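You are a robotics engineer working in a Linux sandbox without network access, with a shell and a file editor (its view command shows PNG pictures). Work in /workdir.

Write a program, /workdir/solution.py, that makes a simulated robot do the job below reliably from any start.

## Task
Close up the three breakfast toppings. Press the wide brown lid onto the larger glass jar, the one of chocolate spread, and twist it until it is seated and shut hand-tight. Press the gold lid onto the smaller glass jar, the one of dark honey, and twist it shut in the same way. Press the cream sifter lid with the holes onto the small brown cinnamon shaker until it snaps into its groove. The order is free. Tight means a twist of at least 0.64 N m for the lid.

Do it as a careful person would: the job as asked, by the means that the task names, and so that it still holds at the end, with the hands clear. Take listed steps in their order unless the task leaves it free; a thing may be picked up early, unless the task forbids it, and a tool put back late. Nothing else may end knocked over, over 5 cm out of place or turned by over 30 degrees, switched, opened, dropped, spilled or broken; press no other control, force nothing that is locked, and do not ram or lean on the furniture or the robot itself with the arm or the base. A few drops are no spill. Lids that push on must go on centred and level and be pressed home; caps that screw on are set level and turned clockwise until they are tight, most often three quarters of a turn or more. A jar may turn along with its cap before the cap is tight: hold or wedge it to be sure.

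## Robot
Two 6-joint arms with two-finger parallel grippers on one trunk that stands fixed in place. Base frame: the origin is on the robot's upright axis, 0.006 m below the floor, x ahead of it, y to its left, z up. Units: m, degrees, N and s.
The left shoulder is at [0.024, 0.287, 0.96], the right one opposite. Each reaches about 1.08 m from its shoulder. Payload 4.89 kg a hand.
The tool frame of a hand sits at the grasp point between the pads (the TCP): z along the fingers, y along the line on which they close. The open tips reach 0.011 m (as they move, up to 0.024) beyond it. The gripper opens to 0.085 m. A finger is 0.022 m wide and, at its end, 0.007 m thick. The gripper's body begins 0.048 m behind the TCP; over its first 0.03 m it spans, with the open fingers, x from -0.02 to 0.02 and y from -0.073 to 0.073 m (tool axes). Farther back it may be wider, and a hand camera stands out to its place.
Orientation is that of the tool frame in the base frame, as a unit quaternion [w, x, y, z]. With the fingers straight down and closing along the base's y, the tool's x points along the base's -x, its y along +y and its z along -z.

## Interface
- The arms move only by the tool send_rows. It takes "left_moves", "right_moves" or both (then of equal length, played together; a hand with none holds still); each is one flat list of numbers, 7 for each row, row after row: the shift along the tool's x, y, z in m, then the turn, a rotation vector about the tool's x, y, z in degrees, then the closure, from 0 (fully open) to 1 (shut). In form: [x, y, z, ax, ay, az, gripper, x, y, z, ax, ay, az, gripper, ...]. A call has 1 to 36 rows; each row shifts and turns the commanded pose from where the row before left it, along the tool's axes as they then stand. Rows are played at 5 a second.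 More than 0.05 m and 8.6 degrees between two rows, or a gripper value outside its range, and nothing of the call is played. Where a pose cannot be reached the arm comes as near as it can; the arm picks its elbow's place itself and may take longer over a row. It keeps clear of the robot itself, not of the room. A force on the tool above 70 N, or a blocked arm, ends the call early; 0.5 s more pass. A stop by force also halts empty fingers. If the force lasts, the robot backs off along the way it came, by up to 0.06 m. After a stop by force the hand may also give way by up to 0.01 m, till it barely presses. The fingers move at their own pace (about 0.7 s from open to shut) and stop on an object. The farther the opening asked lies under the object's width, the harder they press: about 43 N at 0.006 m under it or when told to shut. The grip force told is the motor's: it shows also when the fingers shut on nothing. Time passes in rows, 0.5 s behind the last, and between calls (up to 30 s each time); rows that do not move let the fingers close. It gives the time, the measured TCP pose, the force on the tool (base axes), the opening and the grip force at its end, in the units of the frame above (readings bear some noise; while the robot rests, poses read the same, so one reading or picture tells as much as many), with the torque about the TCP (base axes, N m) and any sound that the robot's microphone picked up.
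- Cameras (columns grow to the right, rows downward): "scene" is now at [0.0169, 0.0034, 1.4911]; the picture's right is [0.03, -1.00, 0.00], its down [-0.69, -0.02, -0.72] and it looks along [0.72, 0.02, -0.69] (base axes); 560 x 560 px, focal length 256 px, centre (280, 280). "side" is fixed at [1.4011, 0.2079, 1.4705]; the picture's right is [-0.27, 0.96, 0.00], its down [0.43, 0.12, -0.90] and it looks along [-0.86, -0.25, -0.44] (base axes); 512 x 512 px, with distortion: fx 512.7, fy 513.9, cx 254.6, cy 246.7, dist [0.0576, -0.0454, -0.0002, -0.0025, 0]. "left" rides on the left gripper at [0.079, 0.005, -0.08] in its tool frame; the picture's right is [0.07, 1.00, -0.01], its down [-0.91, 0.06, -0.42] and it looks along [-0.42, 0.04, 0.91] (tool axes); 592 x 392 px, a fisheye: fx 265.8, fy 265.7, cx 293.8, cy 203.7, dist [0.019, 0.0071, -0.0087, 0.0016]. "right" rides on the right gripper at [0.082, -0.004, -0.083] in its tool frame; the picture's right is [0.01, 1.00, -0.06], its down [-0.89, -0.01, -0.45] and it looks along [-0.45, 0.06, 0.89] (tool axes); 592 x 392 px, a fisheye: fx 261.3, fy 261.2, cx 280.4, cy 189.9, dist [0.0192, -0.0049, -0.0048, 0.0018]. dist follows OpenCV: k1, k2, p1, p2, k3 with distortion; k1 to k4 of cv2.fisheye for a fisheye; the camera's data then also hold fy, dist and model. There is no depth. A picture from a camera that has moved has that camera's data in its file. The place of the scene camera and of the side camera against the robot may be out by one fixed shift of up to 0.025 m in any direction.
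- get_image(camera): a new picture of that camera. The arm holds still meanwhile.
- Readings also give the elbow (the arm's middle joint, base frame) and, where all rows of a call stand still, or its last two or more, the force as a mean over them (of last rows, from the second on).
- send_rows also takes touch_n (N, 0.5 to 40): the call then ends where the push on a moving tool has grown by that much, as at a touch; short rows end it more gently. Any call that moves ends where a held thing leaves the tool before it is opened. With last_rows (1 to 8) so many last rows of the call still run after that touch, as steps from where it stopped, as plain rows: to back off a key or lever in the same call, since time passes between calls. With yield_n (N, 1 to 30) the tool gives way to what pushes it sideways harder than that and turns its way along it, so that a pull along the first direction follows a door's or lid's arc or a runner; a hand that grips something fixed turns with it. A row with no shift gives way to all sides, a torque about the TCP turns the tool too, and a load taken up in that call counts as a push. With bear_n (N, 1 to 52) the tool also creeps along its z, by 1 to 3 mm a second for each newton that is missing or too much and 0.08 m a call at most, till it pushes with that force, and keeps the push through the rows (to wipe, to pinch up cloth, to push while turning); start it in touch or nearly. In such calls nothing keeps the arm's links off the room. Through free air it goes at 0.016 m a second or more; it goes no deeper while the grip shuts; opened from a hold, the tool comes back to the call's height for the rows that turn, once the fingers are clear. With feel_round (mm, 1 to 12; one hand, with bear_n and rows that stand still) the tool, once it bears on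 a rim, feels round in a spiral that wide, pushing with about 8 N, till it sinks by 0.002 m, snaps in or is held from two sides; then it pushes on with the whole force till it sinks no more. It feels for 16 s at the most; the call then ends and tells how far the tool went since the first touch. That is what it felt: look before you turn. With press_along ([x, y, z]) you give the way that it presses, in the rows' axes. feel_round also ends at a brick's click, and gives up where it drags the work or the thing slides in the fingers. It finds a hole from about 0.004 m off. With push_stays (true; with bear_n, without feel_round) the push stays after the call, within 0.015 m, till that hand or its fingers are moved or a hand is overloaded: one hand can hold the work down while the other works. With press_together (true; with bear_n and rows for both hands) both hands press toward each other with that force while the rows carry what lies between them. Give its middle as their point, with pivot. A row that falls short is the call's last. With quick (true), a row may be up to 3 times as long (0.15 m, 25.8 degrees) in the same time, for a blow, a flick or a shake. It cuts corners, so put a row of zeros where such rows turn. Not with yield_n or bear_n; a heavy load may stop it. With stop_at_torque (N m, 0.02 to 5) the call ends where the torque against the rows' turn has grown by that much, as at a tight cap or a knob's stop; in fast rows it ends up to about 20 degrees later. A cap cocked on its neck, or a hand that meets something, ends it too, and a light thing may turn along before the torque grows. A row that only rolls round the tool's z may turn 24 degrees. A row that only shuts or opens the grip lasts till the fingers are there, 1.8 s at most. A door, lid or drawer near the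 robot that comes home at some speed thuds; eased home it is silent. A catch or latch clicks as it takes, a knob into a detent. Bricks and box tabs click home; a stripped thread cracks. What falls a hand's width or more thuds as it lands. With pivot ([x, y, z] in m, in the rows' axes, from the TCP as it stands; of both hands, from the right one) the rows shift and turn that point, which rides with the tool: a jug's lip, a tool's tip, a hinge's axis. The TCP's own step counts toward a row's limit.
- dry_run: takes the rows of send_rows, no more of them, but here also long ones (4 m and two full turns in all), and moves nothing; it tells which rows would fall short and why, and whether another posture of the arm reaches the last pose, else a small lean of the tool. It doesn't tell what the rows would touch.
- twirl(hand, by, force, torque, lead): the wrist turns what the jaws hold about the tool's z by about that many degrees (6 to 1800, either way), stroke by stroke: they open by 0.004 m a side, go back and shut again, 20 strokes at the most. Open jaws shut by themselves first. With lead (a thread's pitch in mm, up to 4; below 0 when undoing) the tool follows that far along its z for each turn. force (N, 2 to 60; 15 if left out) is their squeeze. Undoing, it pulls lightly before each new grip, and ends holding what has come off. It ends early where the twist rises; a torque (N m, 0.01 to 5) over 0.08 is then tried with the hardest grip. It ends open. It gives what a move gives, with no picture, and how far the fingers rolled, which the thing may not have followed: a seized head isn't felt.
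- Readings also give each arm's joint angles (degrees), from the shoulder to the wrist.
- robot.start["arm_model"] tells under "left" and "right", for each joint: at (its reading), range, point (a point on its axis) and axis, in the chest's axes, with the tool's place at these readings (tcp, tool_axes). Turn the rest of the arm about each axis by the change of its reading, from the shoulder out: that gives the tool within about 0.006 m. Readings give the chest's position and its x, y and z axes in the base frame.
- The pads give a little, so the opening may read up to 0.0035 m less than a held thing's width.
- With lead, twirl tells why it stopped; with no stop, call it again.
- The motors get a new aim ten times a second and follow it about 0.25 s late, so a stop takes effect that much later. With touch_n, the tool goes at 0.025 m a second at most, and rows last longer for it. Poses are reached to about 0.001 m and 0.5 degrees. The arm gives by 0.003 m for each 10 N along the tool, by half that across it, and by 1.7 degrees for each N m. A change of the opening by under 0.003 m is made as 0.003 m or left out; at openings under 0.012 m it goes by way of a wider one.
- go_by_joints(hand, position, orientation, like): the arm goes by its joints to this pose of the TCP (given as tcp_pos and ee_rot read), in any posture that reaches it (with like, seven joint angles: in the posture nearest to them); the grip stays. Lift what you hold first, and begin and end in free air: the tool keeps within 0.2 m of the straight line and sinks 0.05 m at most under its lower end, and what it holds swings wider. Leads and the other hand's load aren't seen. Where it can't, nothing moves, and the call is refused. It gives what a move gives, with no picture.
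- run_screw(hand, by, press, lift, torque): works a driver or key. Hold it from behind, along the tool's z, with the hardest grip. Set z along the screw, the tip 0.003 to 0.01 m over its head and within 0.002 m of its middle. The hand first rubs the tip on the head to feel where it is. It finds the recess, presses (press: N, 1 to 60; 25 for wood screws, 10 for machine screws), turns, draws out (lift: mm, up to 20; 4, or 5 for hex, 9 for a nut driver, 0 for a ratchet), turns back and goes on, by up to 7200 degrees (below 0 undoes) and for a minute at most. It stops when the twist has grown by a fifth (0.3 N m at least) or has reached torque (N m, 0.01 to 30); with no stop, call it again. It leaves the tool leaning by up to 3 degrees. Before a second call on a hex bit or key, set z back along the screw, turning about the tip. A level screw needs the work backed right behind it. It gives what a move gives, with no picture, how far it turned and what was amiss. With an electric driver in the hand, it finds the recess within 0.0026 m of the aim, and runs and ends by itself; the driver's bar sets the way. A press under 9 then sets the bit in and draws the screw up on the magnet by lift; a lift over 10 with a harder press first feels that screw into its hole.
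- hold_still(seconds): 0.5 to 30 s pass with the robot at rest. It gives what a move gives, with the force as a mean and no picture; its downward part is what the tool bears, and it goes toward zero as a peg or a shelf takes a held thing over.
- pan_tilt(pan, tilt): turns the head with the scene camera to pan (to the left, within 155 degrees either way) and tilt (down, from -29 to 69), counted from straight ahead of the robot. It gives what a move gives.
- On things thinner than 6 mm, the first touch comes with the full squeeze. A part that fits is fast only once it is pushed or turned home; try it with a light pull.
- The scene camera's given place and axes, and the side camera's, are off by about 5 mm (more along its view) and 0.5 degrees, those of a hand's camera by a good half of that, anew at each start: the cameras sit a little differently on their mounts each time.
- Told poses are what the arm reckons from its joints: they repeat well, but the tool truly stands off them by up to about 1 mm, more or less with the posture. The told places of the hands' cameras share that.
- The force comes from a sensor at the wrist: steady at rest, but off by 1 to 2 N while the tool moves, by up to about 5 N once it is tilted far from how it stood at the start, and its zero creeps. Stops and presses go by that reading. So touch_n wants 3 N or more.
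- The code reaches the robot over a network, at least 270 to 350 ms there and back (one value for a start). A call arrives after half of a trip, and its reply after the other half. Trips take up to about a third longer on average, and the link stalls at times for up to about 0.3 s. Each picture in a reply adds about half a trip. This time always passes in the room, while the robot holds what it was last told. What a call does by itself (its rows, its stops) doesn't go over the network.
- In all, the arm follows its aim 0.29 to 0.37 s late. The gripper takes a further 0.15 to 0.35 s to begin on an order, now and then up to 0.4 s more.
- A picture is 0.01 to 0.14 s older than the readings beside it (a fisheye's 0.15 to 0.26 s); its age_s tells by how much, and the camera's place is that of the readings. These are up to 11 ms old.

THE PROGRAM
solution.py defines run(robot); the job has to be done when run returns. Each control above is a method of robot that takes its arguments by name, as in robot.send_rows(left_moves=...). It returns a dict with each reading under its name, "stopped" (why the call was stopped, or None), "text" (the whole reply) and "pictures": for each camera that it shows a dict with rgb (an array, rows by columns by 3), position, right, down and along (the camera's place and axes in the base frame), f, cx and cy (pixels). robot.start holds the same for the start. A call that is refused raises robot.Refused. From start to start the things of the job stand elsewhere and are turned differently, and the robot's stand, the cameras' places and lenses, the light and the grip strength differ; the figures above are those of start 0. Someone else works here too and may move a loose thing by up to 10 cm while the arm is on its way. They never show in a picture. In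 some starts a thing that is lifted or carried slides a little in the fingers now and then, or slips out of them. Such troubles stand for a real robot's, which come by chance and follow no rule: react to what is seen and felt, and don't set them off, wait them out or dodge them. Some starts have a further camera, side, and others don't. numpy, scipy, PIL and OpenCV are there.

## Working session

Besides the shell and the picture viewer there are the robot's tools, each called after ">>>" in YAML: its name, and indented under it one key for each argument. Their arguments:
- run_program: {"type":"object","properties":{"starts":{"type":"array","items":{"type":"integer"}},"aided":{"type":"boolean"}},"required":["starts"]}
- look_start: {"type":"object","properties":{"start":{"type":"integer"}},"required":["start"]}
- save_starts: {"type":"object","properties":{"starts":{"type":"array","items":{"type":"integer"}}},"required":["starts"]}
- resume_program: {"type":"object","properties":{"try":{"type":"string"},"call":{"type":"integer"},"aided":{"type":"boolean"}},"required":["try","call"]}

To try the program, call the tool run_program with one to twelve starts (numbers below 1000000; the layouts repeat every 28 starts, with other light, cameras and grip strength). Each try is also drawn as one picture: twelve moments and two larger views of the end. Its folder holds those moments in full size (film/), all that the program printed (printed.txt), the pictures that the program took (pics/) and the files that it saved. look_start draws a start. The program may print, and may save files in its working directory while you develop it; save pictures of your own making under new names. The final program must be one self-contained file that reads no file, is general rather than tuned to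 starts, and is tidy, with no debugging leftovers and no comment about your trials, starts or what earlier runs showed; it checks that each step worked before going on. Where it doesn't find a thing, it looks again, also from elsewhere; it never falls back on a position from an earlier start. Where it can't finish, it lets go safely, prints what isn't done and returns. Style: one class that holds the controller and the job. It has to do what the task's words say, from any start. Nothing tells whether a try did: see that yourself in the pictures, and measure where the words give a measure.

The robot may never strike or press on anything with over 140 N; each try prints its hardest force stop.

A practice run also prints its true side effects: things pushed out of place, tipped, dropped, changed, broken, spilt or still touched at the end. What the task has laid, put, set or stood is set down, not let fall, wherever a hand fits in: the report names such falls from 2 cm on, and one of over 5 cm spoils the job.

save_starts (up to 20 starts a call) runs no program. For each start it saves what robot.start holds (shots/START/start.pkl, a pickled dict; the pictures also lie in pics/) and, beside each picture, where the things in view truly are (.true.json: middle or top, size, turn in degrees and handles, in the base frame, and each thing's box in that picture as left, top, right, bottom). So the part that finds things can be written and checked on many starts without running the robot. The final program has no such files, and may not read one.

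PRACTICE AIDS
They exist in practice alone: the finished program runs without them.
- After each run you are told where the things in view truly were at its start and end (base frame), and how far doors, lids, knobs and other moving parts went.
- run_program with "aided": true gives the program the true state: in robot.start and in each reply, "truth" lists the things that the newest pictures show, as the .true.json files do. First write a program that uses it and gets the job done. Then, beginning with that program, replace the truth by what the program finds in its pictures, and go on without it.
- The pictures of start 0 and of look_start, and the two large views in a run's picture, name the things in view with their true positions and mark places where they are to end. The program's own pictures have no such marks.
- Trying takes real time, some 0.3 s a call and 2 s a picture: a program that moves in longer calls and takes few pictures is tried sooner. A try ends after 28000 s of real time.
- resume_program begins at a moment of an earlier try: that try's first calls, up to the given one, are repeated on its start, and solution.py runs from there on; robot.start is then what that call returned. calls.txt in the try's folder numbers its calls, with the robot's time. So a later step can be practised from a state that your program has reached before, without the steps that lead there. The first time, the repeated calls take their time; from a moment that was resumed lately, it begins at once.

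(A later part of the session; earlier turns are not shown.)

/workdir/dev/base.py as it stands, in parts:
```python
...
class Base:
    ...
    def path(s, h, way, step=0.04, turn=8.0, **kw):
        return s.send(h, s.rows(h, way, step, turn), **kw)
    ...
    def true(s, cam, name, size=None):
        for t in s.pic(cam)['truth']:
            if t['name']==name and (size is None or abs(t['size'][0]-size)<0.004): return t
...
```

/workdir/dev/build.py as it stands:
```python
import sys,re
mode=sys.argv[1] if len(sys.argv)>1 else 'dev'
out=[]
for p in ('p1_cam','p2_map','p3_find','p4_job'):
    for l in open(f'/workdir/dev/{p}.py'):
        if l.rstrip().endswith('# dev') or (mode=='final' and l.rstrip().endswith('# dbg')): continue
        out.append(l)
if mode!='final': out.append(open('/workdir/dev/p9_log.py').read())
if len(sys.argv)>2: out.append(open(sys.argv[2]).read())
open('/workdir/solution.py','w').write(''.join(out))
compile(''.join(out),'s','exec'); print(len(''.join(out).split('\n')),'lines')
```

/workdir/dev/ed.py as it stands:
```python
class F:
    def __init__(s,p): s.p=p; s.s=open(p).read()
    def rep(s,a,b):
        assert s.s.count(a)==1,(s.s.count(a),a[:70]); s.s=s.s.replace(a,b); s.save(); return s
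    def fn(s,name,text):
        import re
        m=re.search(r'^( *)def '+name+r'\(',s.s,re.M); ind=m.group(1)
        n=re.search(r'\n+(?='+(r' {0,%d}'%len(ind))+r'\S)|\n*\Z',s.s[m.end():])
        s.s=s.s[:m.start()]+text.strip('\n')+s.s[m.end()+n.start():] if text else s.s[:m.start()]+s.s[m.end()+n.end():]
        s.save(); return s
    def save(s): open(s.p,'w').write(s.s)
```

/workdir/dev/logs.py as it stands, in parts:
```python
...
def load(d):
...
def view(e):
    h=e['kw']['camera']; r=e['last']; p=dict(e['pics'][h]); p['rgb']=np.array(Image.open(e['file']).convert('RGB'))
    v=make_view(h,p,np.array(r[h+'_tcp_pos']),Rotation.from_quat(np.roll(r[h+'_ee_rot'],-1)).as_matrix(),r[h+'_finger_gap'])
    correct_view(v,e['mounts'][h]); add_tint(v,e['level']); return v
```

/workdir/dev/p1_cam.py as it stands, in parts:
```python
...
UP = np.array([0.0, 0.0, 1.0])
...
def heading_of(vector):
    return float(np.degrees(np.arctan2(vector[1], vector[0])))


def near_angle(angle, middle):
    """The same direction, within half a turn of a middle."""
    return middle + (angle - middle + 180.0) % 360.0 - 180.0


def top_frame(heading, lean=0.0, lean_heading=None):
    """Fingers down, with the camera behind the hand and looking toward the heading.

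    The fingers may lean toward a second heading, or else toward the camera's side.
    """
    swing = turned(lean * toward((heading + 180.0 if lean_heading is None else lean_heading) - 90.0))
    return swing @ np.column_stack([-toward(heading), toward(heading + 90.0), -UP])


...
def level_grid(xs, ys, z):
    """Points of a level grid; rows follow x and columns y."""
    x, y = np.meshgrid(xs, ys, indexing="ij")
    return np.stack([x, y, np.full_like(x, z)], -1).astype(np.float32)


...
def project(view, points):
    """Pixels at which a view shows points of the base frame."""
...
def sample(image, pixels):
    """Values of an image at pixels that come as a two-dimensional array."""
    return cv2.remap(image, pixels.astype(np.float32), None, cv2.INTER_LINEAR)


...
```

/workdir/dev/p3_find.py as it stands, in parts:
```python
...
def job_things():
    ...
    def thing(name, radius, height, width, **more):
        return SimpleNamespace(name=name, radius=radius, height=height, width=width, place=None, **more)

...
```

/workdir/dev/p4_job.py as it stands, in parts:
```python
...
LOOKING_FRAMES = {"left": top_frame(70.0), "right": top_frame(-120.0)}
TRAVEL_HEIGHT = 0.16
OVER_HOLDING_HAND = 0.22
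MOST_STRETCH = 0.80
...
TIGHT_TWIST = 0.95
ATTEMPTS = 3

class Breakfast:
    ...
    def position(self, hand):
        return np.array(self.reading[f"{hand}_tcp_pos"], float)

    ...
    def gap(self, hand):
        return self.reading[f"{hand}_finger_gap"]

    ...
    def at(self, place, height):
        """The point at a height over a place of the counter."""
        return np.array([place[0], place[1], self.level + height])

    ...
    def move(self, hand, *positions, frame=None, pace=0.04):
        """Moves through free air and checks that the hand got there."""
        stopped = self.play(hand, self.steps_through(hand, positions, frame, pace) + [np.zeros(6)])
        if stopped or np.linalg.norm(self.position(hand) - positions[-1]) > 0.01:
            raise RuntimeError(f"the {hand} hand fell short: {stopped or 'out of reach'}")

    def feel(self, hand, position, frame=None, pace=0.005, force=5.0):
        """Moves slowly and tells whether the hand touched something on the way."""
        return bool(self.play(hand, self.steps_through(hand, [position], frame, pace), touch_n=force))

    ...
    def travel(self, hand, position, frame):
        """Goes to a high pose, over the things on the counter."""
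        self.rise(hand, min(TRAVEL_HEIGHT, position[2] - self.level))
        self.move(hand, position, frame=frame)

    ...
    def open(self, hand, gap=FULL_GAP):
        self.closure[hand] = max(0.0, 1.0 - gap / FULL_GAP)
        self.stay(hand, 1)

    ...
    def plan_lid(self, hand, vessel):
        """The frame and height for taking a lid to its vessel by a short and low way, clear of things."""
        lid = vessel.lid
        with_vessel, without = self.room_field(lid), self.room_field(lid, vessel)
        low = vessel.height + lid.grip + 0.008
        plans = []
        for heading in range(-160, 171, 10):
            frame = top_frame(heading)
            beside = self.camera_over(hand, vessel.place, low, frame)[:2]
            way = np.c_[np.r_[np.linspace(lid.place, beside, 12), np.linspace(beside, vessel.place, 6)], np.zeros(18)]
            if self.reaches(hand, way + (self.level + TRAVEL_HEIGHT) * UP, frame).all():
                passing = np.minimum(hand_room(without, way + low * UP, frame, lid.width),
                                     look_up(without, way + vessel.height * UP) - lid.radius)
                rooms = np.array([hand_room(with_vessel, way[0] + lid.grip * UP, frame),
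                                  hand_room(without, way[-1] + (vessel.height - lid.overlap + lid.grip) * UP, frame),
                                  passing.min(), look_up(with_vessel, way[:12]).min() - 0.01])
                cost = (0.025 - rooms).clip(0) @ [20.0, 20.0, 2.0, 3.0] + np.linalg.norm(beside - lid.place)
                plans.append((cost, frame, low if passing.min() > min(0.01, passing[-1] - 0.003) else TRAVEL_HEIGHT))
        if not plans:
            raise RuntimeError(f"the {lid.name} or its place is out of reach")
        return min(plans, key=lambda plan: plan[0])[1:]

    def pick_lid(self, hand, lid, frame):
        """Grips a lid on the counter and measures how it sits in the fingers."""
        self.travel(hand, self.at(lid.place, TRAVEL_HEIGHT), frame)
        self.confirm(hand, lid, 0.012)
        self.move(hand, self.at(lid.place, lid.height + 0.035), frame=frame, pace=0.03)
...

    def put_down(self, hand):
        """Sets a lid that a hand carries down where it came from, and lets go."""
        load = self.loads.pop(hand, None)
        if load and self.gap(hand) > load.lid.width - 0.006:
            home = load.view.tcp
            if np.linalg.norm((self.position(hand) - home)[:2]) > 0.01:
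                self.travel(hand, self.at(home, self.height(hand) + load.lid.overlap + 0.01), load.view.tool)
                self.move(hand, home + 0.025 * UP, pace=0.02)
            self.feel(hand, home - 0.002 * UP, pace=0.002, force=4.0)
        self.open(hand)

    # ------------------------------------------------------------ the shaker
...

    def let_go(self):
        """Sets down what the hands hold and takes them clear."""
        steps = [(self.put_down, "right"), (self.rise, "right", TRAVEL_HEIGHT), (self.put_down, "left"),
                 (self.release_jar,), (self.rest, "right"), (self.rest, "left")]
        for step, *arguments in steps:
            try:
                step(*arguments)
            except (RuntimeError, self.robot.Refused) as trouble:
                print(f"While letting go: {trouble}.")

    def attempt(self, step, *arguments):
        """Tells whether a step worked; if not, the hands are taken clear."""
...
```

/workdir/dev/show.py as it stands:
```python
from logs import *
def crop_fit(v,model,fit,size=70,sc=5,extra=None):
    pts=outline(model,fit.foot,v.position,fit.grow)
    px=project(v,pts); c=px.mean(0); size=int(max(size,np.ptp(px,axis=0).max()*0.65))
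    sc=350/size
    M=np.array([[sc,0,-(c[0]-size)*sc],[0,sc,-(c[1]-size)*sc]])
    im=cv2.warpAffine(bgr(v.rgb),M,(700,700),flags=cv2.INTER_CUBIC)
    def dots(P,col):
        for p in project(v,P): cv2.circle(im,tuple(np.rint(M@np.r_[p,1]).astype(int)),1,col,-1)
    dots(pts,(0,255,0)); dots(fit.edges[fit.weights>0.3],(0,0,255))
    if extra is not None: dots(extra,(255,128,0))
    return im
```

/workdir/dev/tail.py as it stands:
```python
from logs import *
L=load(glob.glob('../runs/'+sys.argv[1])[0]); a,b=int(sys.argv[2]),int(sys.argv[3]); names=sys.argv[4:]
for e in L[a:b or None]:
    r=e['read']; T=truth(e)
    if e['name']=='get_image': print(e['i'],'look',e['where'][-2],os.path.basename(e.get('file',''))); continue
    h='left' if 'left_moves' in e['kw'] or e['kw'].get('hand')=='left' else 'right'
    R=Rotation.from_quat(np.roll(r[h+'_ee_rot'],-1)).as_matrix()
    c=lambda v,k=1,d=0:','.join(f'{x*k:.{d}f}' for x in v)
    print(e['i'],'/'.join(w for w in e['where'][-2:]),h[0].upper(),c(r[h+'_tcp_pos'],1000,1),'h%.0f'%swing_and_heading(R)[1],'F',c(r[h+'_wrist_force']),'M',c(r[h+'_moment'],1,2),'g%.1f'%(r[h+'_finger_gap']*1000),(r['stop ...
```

View /tmp/a.png

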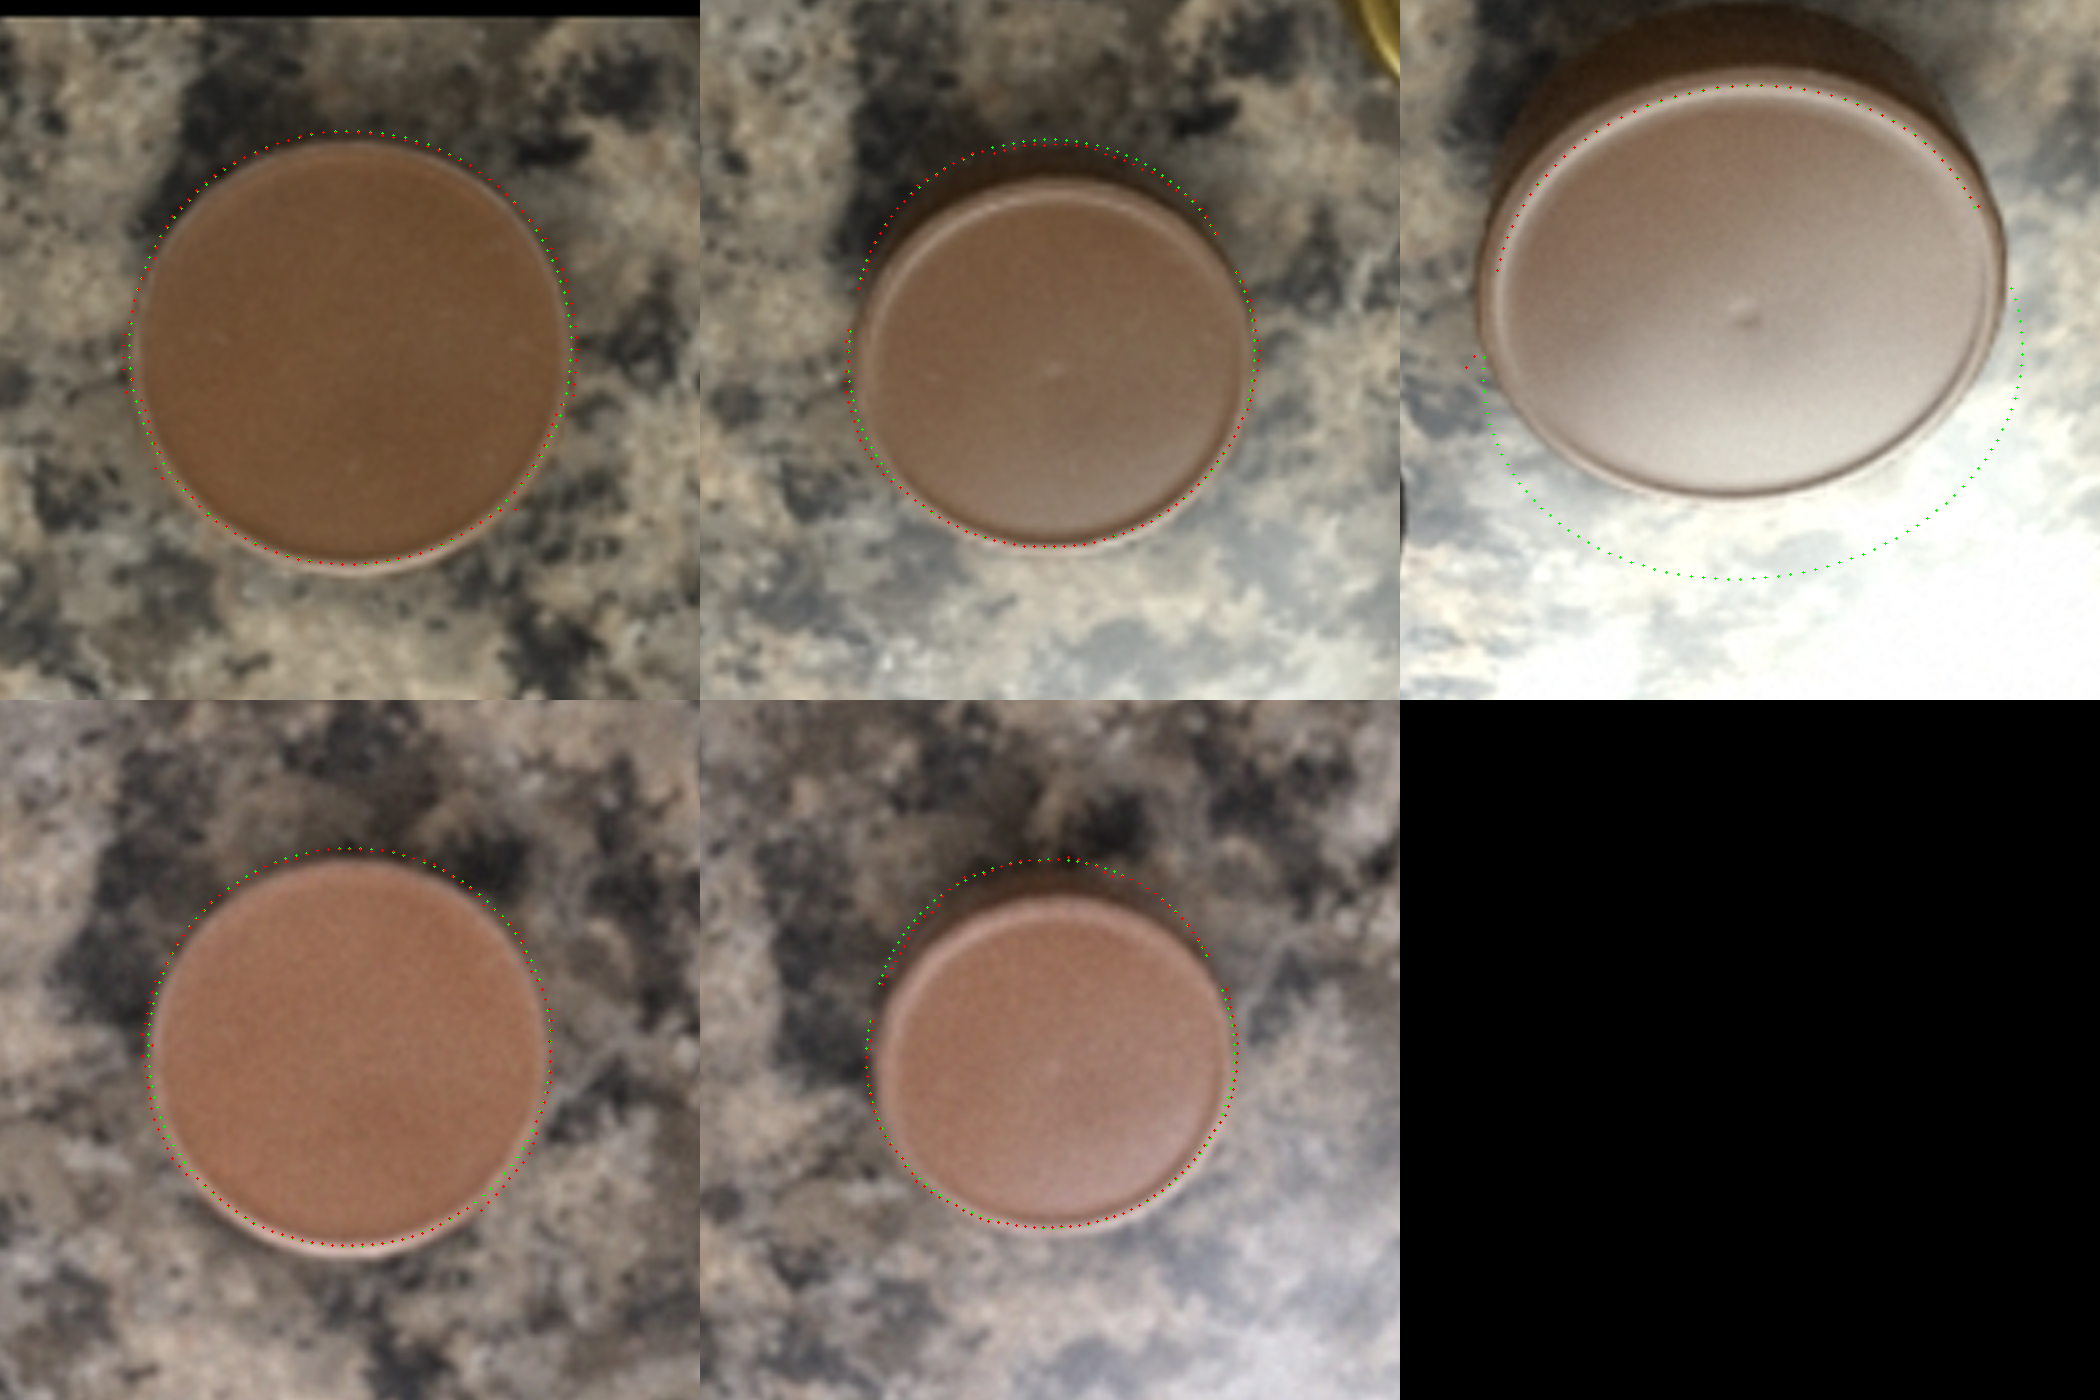

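```bash
cd /workdir/dev; ls ../runs; cat > t22.py <<'E'
from state import *
ims=[]
for d in sorted(glob.glob('../runs/01[1-5]_*')):
    if not os.path.exists(d+'/log.pkl'): continue
    L=load(d); G=[e for e in L if e['name']=='get_image' and 'look_round' in e['where']][:11]
    acc=np.zeros((60,60)); n=np.zeros((60,60))
    for e in G:
        v=view(e); lev=e['level']
        grid=level_grid(np.arange(0.46,1.0,0.005),np.arange(-0.55,0.5,0.005),lev)
        px=project(v,grid); s=sample(v.seen,px)>0.99; b=sample(v.tint,px)[...,0]
        r=grid-v.position; r/=np.linalg.norm(r,axis=-1,keepdims=True)
        i=np.clip(((1-r[...,0])*30).astype(int),0,59); j=np.clip(((1-r[...,1])*30).astype(int),0,59)
        np.add.at(acc,(i[s],j[s]),b[s]); np.add.at(n,(i[s],j[s]),1)
    m=ndimage.gaussian_filter(acc,1.5)/(ndimage.gaussian_filter(n,1.5)+1)
    i,j=np.unravel_index(m.argmax(),m.shape); x,y=1-(i+.5)/30,1-(j+.5)/30
    print(d,round(heading_of((x,y))),round(np.degrees(np.arcsin(min(1,np.hypot(x,y))))),m.max().round(2))
    ims.append(cv2.resize(np.clip(100+m*130,0,255).astype('u1'),None,fx=4,fy=4))
ims+= [ims[0]*0]*(-len(ims)%6)
cv2.imwrite('/tmp/a.png',np.vstack([np.hstack(ims[i:i+6]) for i in range(0,len(ims),6)]))
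E
python t22.py
```

```text
002_start0
003_start1
004_start1
005_start0
006_start28
006_start31
006_start33
006_start40
007_start29
007_start30
007_start34
007_start35
007_start36
007_start37
007_start39
007_start46
008_start30
009_start30
010_start30
011_start28
011_start31
011_start33
011_start35
011_start37
011_start40
012_start30
012_start33
013_start30
014_start0
014_start1
014_start4
014_start6
015_start0
015_start1
015_start13
015_start7
../runs/011_start28 -117 50 0.56
../runs/011_start31 -116 53 0.53
../runs/011_start33 -116 53 0.65
../runs/011_start35 -103 57 0.64
../runs/011_start37 -116 53 0.57
../runs/011_start40 -117 50 0.53
../runs/012_start30 -98 56 0.37
../runs/012_start33 -116 53 0.64
../runs/014_start0 -147 51 0.54
../runs/014_start1 -102 60 0.57
../runs/014_start4 -113 54 0.59
../runs/014_start6 -105 58 0.56
../runs/015_start0 -147 51 0.55
../runs/015_start1 -102 60 0.59
../runs/015_start13 -119 52 0.51
../runs/015_start7 -103 57 0.67
```

View /tmp/a.png

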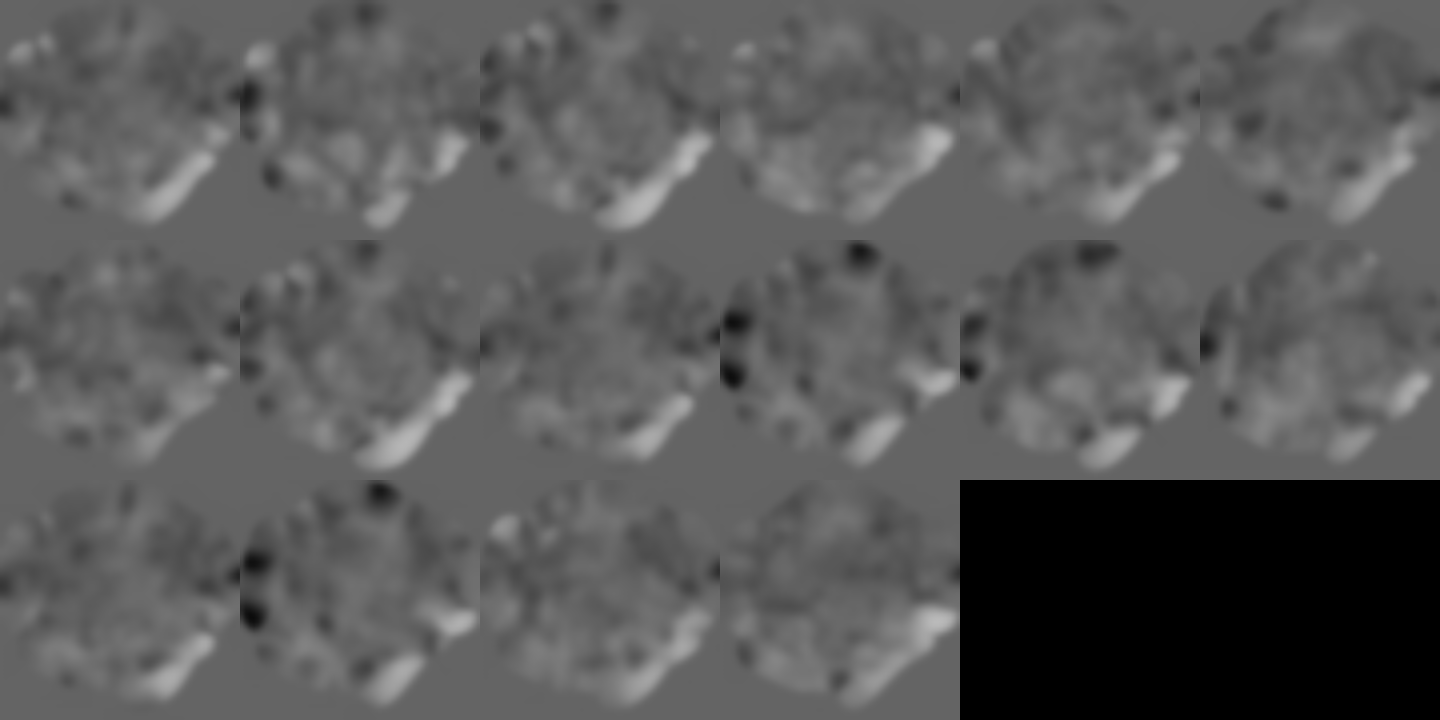

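```bash
cd /workdir/dev; ls ../shots | tr '\n' ' '; python - <<'E'
import json,glob,collections
c=collections.Counter()
for f in glob.glob('/workdir/shots/*/pics/*scene*.true.json'):
    T=json.load(open(f)); T=T['things'] if isinstance(T,dict) else T
    for t in T:
        if 'lid' in t['name']: c[(t['name'],t.get('tilt'))]+=1
print(c)
E
cat ../runs/015_start0/printed.txt; python tail.py '015_start0' 30 85 sifter
```

```text
0 1 10 11 12 13 14 15 16 17 18 19 2 3 4 5 6 7 8 9 Counter({('lid', 0): 29, ('sifter lid', 0): 19, ('canister lid', 0): 7})
|picked sifter lid 120 [-0.   1.  26.4] 0.75 Setback: the sifter lid slid in the fingers.
While letting go: the left hand fell short: stopped in row 4 (left hand): the held thing left the tool; the commanded pose is now the measured one.
|picked sifter lid 120 [-0.2  0.5 27.2] 0.79 Setback: the left hand fell short: stopped in row 6 (left hand): the held thing left the tool; the commanded pose is now the measured one.
|picked sifter lid 120 [-1.2  0.3 26.6] 0.69 |depth 0.0 |tap [-0.05  0.13] |tap [0.09 0.14] |tap [ 0.05 -0.01] |force 25.0 4.3 |end depth 4.2 |carry [ 0.91 -0.03] [ 0.83 -0.15] 13 |heading -15.0 |picked brown lid -160 [-0.3  0.1 19.8] 0.52 |depth 13.1 |pressed 13.1 |46:0.03 |92:0.01 |139:0.04 |185:0.04 |231:0.03 |272:0.96 |carry [0.77 0.03] [ 0.77 -0.08] 12 |heading -55.0 |picked gold lid -100 [-0.8  0.5 23. ] 0.63 |depth 7.5 |pressed 7.5 |64:0.01 |128:0.04 |192:0.02 |256:0.05 |287:1.18 |carry [ 0.77 -0.08] [0.77 0.03] 12 |carry [ 0.83 -0.16] [ 0.91 -0.04] 13 30 look close_look 038_right.png
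31 travel/move R 739.9,-145.0,1075.2 h90 F 0,-0,0 M 0.06,0.05,0.02 g85.1   sifter:497,317,923 y-3 t0
32 touch_counter/move R 740.5,-145.2,945.0 h90 F 1,0,0 M -0.05,0.13,0.01 g85.1   sifter:497,317,923 y-3 t0
33 touch_counter/feel R 740.5,-145.6,926.6 h90 F 1,-0,1 M 0.04,0.07,0.00 g85.1 stopped in row 15 (right hand)  sifter:497,317,923 y-3 t0
34 rise/move R 739.9,-145.5,1075.6 h90 F 0,-0,0 M 0.03,0.06,0.00 g85.1   sifter:497,317,923 y-3 t0
35 travel/move R 522.4,-501.8,1154.5 h90 F 0,0,0 M -0.07,0.08,-0.02 g85.1   sifter:497,317,923 y-3 t0
36 travel/move L 547.1,291.0,1076.0 h70 F -0,0,-0 M -0.01,-0.04,0.01 g85.1   sifter:497,317,923 y-3 t0
37 look close_look 050_left.png
38 travel/move L 531.0,391.2,1075.3 h70 F -0,-0,0 M 0.02,-0.02,-0.01 g85.1   sifter:497,317,923 y-3 t0
39 look close_look 052_left.png
40 travel/move L 496.7,317.0,1075.9 h120 F 0,0,-0 M -0.07,0.02,0.00 g85.1   sifter:497,317,923 y-3 t0
41 look confirm 055_left.png
42 pick_lid/move L 496.1,316.8,965.5 h120 F -0,0,1 M -0.05,-0.06,0.01 g85.1   sifter:497,317,923 y-3 t0
43 look confirm 057_left.png
44 pick_lid/feel L 495.6,316.9,942.0 h120 F 0,-0,0 M 0.05,0.00,0.00 g85.1   sifter:497,317,923 y-3 t0
45 shut/stay L 495.7,316.9,942.0 h120 F 0,-0,0 M 0.03,0.01,0.01 g60.1   sifter:496,316,923 y-3 t0
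46 look pick_lid 061_left.png
47 set_lid_on/move L 476.6,291.4,996.4 h120 F 0,0,-0 M -0.03,0.02,-0.01 g59.1   sifter:477,291,976 y-6 t0
48 look confirm 063_left.png
49 set_lid_on/move L 512.9,219.7,994.1 h120 F -0,0,0 M -0.01,-0.02,0.00 g59.1   sifter:513,219,974 y-6 t0
50 look check_load 066_left.png
51 open/stay R 522.3,-501.7,1154.7 h90 F 0,1,0 M -0.07,0.02,-0.01 g85.1   sifter:513,219,974 y-6 t0
52 rise/move L 512.9,219.7,1008.8 h120 F -0,0,-0 M -0.01,-0.04,-0.01 g59.1   sifter:513,219,988 y-6 t0
53 travel/move L 495.2,316.9,1008.5 h120 F 0,-1,-0 M 0.10,0.03,0.00 g48.8 stopped in row 4 (left hand):   sifter:498,318,978 y-10 t14
54 open/stay L 495.0,316.9,1008.8 h120 F -0,-1,-0 M 0.12,-0.02,0.00 g85.1   sifter:497,318,923 y-9 t0
55 travel/move R 520.0,-499.7,1155.8 h90 F 0,-0,0 M 0.03,0.05,0.01 g85.1   sifter:497,318,923 y-9 t0
56 rise/move L 495.2,317.1,1075.5 h120 F 0,-0,-0 M 0.02,0.01,-0.02 g85.1   sifter:497,318,923 y-9 t0
57 travel/move L 550.6,400.5,1214.6 h-0 F -0,-0,-0 M 0.06,-0.05,0.00 g85.1   sifter:497,318,923 y-9 t0
58 travel/move R 520.1,-499.8,1155.7 h90 F 0,-0,0 M 0.05,0.02,0.01 g85.1   sifter:497,318,923 y-9 t0
59 travel/move L 542.2,290.8,1075.9 h70 F -0,0,0 M -0.02,-0.02,0.01 g85.1   sifter:497,318,923 y-9 t0
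60 look close_look 078_left.png
61 travel/move L 526.8,388.0,1075.4 h70 F 0,-1,-0 M 0.12,0.01,0.01 g85.1   sifter:497,318,923 y-9 t0
62 look close_look 081_left.png
63 travel/move L 496.2,317.8,1075.2 h120 F 0,-0,0 M 0.02,0.04,0.00 g85.1   sifter:497,318,923 y-9 t0
64 look confirm 083_left.png
65 pick_lid/move L 495.9,317.9,965.3 h120 F -0,-0,0 M 0.01,-0.02,0.01 g85.1   sifter:497,318,923 y-9 t0
66 look confirm 085_left.png
67 pick_lid/feel L 496.2,317.7,942.7 h120 F 0,-0,-0 M 0.01,0.02,0.02 g85.1   sifter:497,318,923 y-9 t0
68 shut/stay L 496.2,317.7,942.8 h120 F 0,-0,0 M 0.01,0.03,0.01 g58.7   sifter:497,317,923 y-9 t0
69 look pick_lid 089_left.png
70 set_lid_on/move L 477.6,290.6,996.0 h120 F 0,-0,-0 M 0.03,0.01,0.00 g0.0 stopped in row 6 (left hand):   sifter:501,305,923 y-6 t0
71 open/stay R 519.9,-500.1,1155.8 h90 F 0,-0,1 M 0.02,0.03,0.01 g85.1   sifter:501,305,923 y-6 t0
72 open/stay L 477.7,290.7,996.1 h120 F -0,-0,-0 M 0.02,-0.02,0.00 g85.1   sifter:501,305,923 y-6 t0
73 open/stay L 477.7,290.7,996.1 h120 F -0,-0,-0 M 0.05,0.00,0.00 g85.1   sifter:501,305,923 y-6 t0
74 travel/move R 519.8,-500.0,1155.8 h90 F 0,0,0 M -0.03,0.08,0.01 g85.1   sifter:501,305,923 y-6 t0
75 rise/move L 477.3,290.7,1075.3 h120 F 0,-0,-1 M 0.03,-0.01,0.00 g85.1   sifter:501,305,923 y-6 t0
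76 travel/move L 549.9,399.2,1216.2 h0 F 0,-0,-0 M 0.09,0.02,0.00 g85.1   sifter:501,305,923 y-6 t0
77 travel/move R 520.0,-500.1,1155.7 h90 F 0,0,0 M -0.01,0.07,0.00 g85.1   sifter:501,305,923 y-6 t0
78 travel/move L 542.9,292.5,1075.1 h70 F 0,-0,0 M 0.07,0.03,0.00 g85.1   sifter:501,305,923 y-6 t0
79 look close_look 101_left.png
80 travel/move L 527.5,389.0,1076.1 h70 F 0,-0,-0 M 0.06,0.01,-0.01 g85.1   sifter:501,305,923 y-6 t0
81 look close_look 103_left.png
82 travel/move L 531.3,376.4,1075.4 h70 F 0,0,-0 M -0.01,0.00,0.00 g85.1   sifter:501,305,923 y-6 t0
83 look close_look 106_left.png
84 travel/move L 499.1,305.2,1075.2 h120 F 0,0,-0 M -0.05,0.02,0.00 g85.1   sifter:501,305,923 y-6 t0
```

```bash
cd /workdir/dev; python - <<'E'
from ed import F
f=F('p4_job.py')
f.rep('ATTEMPTS = 3','ATTEMPTS = 6')
f.rep('TRAVEL_HEIGHT = 0.16\n','GLARE_HEADING = -128.0\nTRAVEL_HEIGHT = 0.16\n')
f.rep('''                cost = (0.025 - rooms).clip(0) @ [20.0, 20.0, 2.0, 3.0] + np.linalg.norm(beside - lid.place)
                plans.append((cost, frame, low if passing.min() > min(0.01, passing[-1] - 0.003) else TRAVEL_HEIGHT))
        if not plans:
            raise RuntimeError(f"the {lid.name} or its place is out of reach")
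        return min(plans, key=lambda plan: plan[0])[1:]
''','''                cost = (0.025 - rooms).clip(0) @ [20.0, 20.0, 2.0, 3.0] + np.linalg.norm(beside - lid.place)
                cost += 0.4 * closeness(heading, GLARE_HEADING) + 0.05 * closeness(heading, np.array(lid.tried)).sum()
                clear = passing.min() > min(0.01, passing[-1] - 0.003)
                plans.append((cost, heading, low if clear else TRAVEL_HEIGHT))
        if not plans:
            raise RuntimeError(f"the {lid.name} or its place is out of reach")
        _, heading, height = min(plans)
        lid.tried.append(heading)
        return top_frame(heading), height
''')
f.fn('put_down','''
    def put_down(self, hand):
        """Sets a lid that a hand carries down where it came from."""
        load = self.loads.pop(hand, None)
        if load and self.gap(hand) > load.lid.width - 0.006:
            home = load.view.tcp
            if np.linalg.norm((self.position(hand) - home)[:2]) > 0.01:
                self.travel(hand, self.at(home, self.height(hand) + load.lid.overlap + 0.01), load.view.tool)
                self.move(hand, home + 0.025 * UP, pace=0.02)
            self.feel(hand, home - 0.002 * UP, pace=0.002, force=4.0)
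''')
f.fn('let_go','''
    def let_go(self):
        """Sets down what the hands hold and takes them clear."""
        steps = [(self.put_down, "right"), (self.open, "right"), (self.rise, "right", TRAVEL_HEIGHT),
                 (self.put_down, "left"), (self.release_jar,), (self.rest, "right"), (self.rest, "left")]
        for step, *arguments in steps:
            try:
                step(*arguments)
            except (RuntimeError, self.robot.Refused) as trouble:
                print(f"While letting go: {trouble}.")
''')
F('p1_cam.py').rep('''def top_frame(''','''def closeness(heading, other):
    """From 1 for the same heading down to 0 for one that differs by 55 degrees or more."""
    return np.clip(1.0 - np.abs(near_angle(heading - other, 0.0)) / 55.0, 0.0, 1.0)


def top_frame(''')
F('p3_find.py').rep('width=width, place=None, **more)','width=width, place=None, tried=[], **more)')
E
python build.py
```

```text
1308 lines
```

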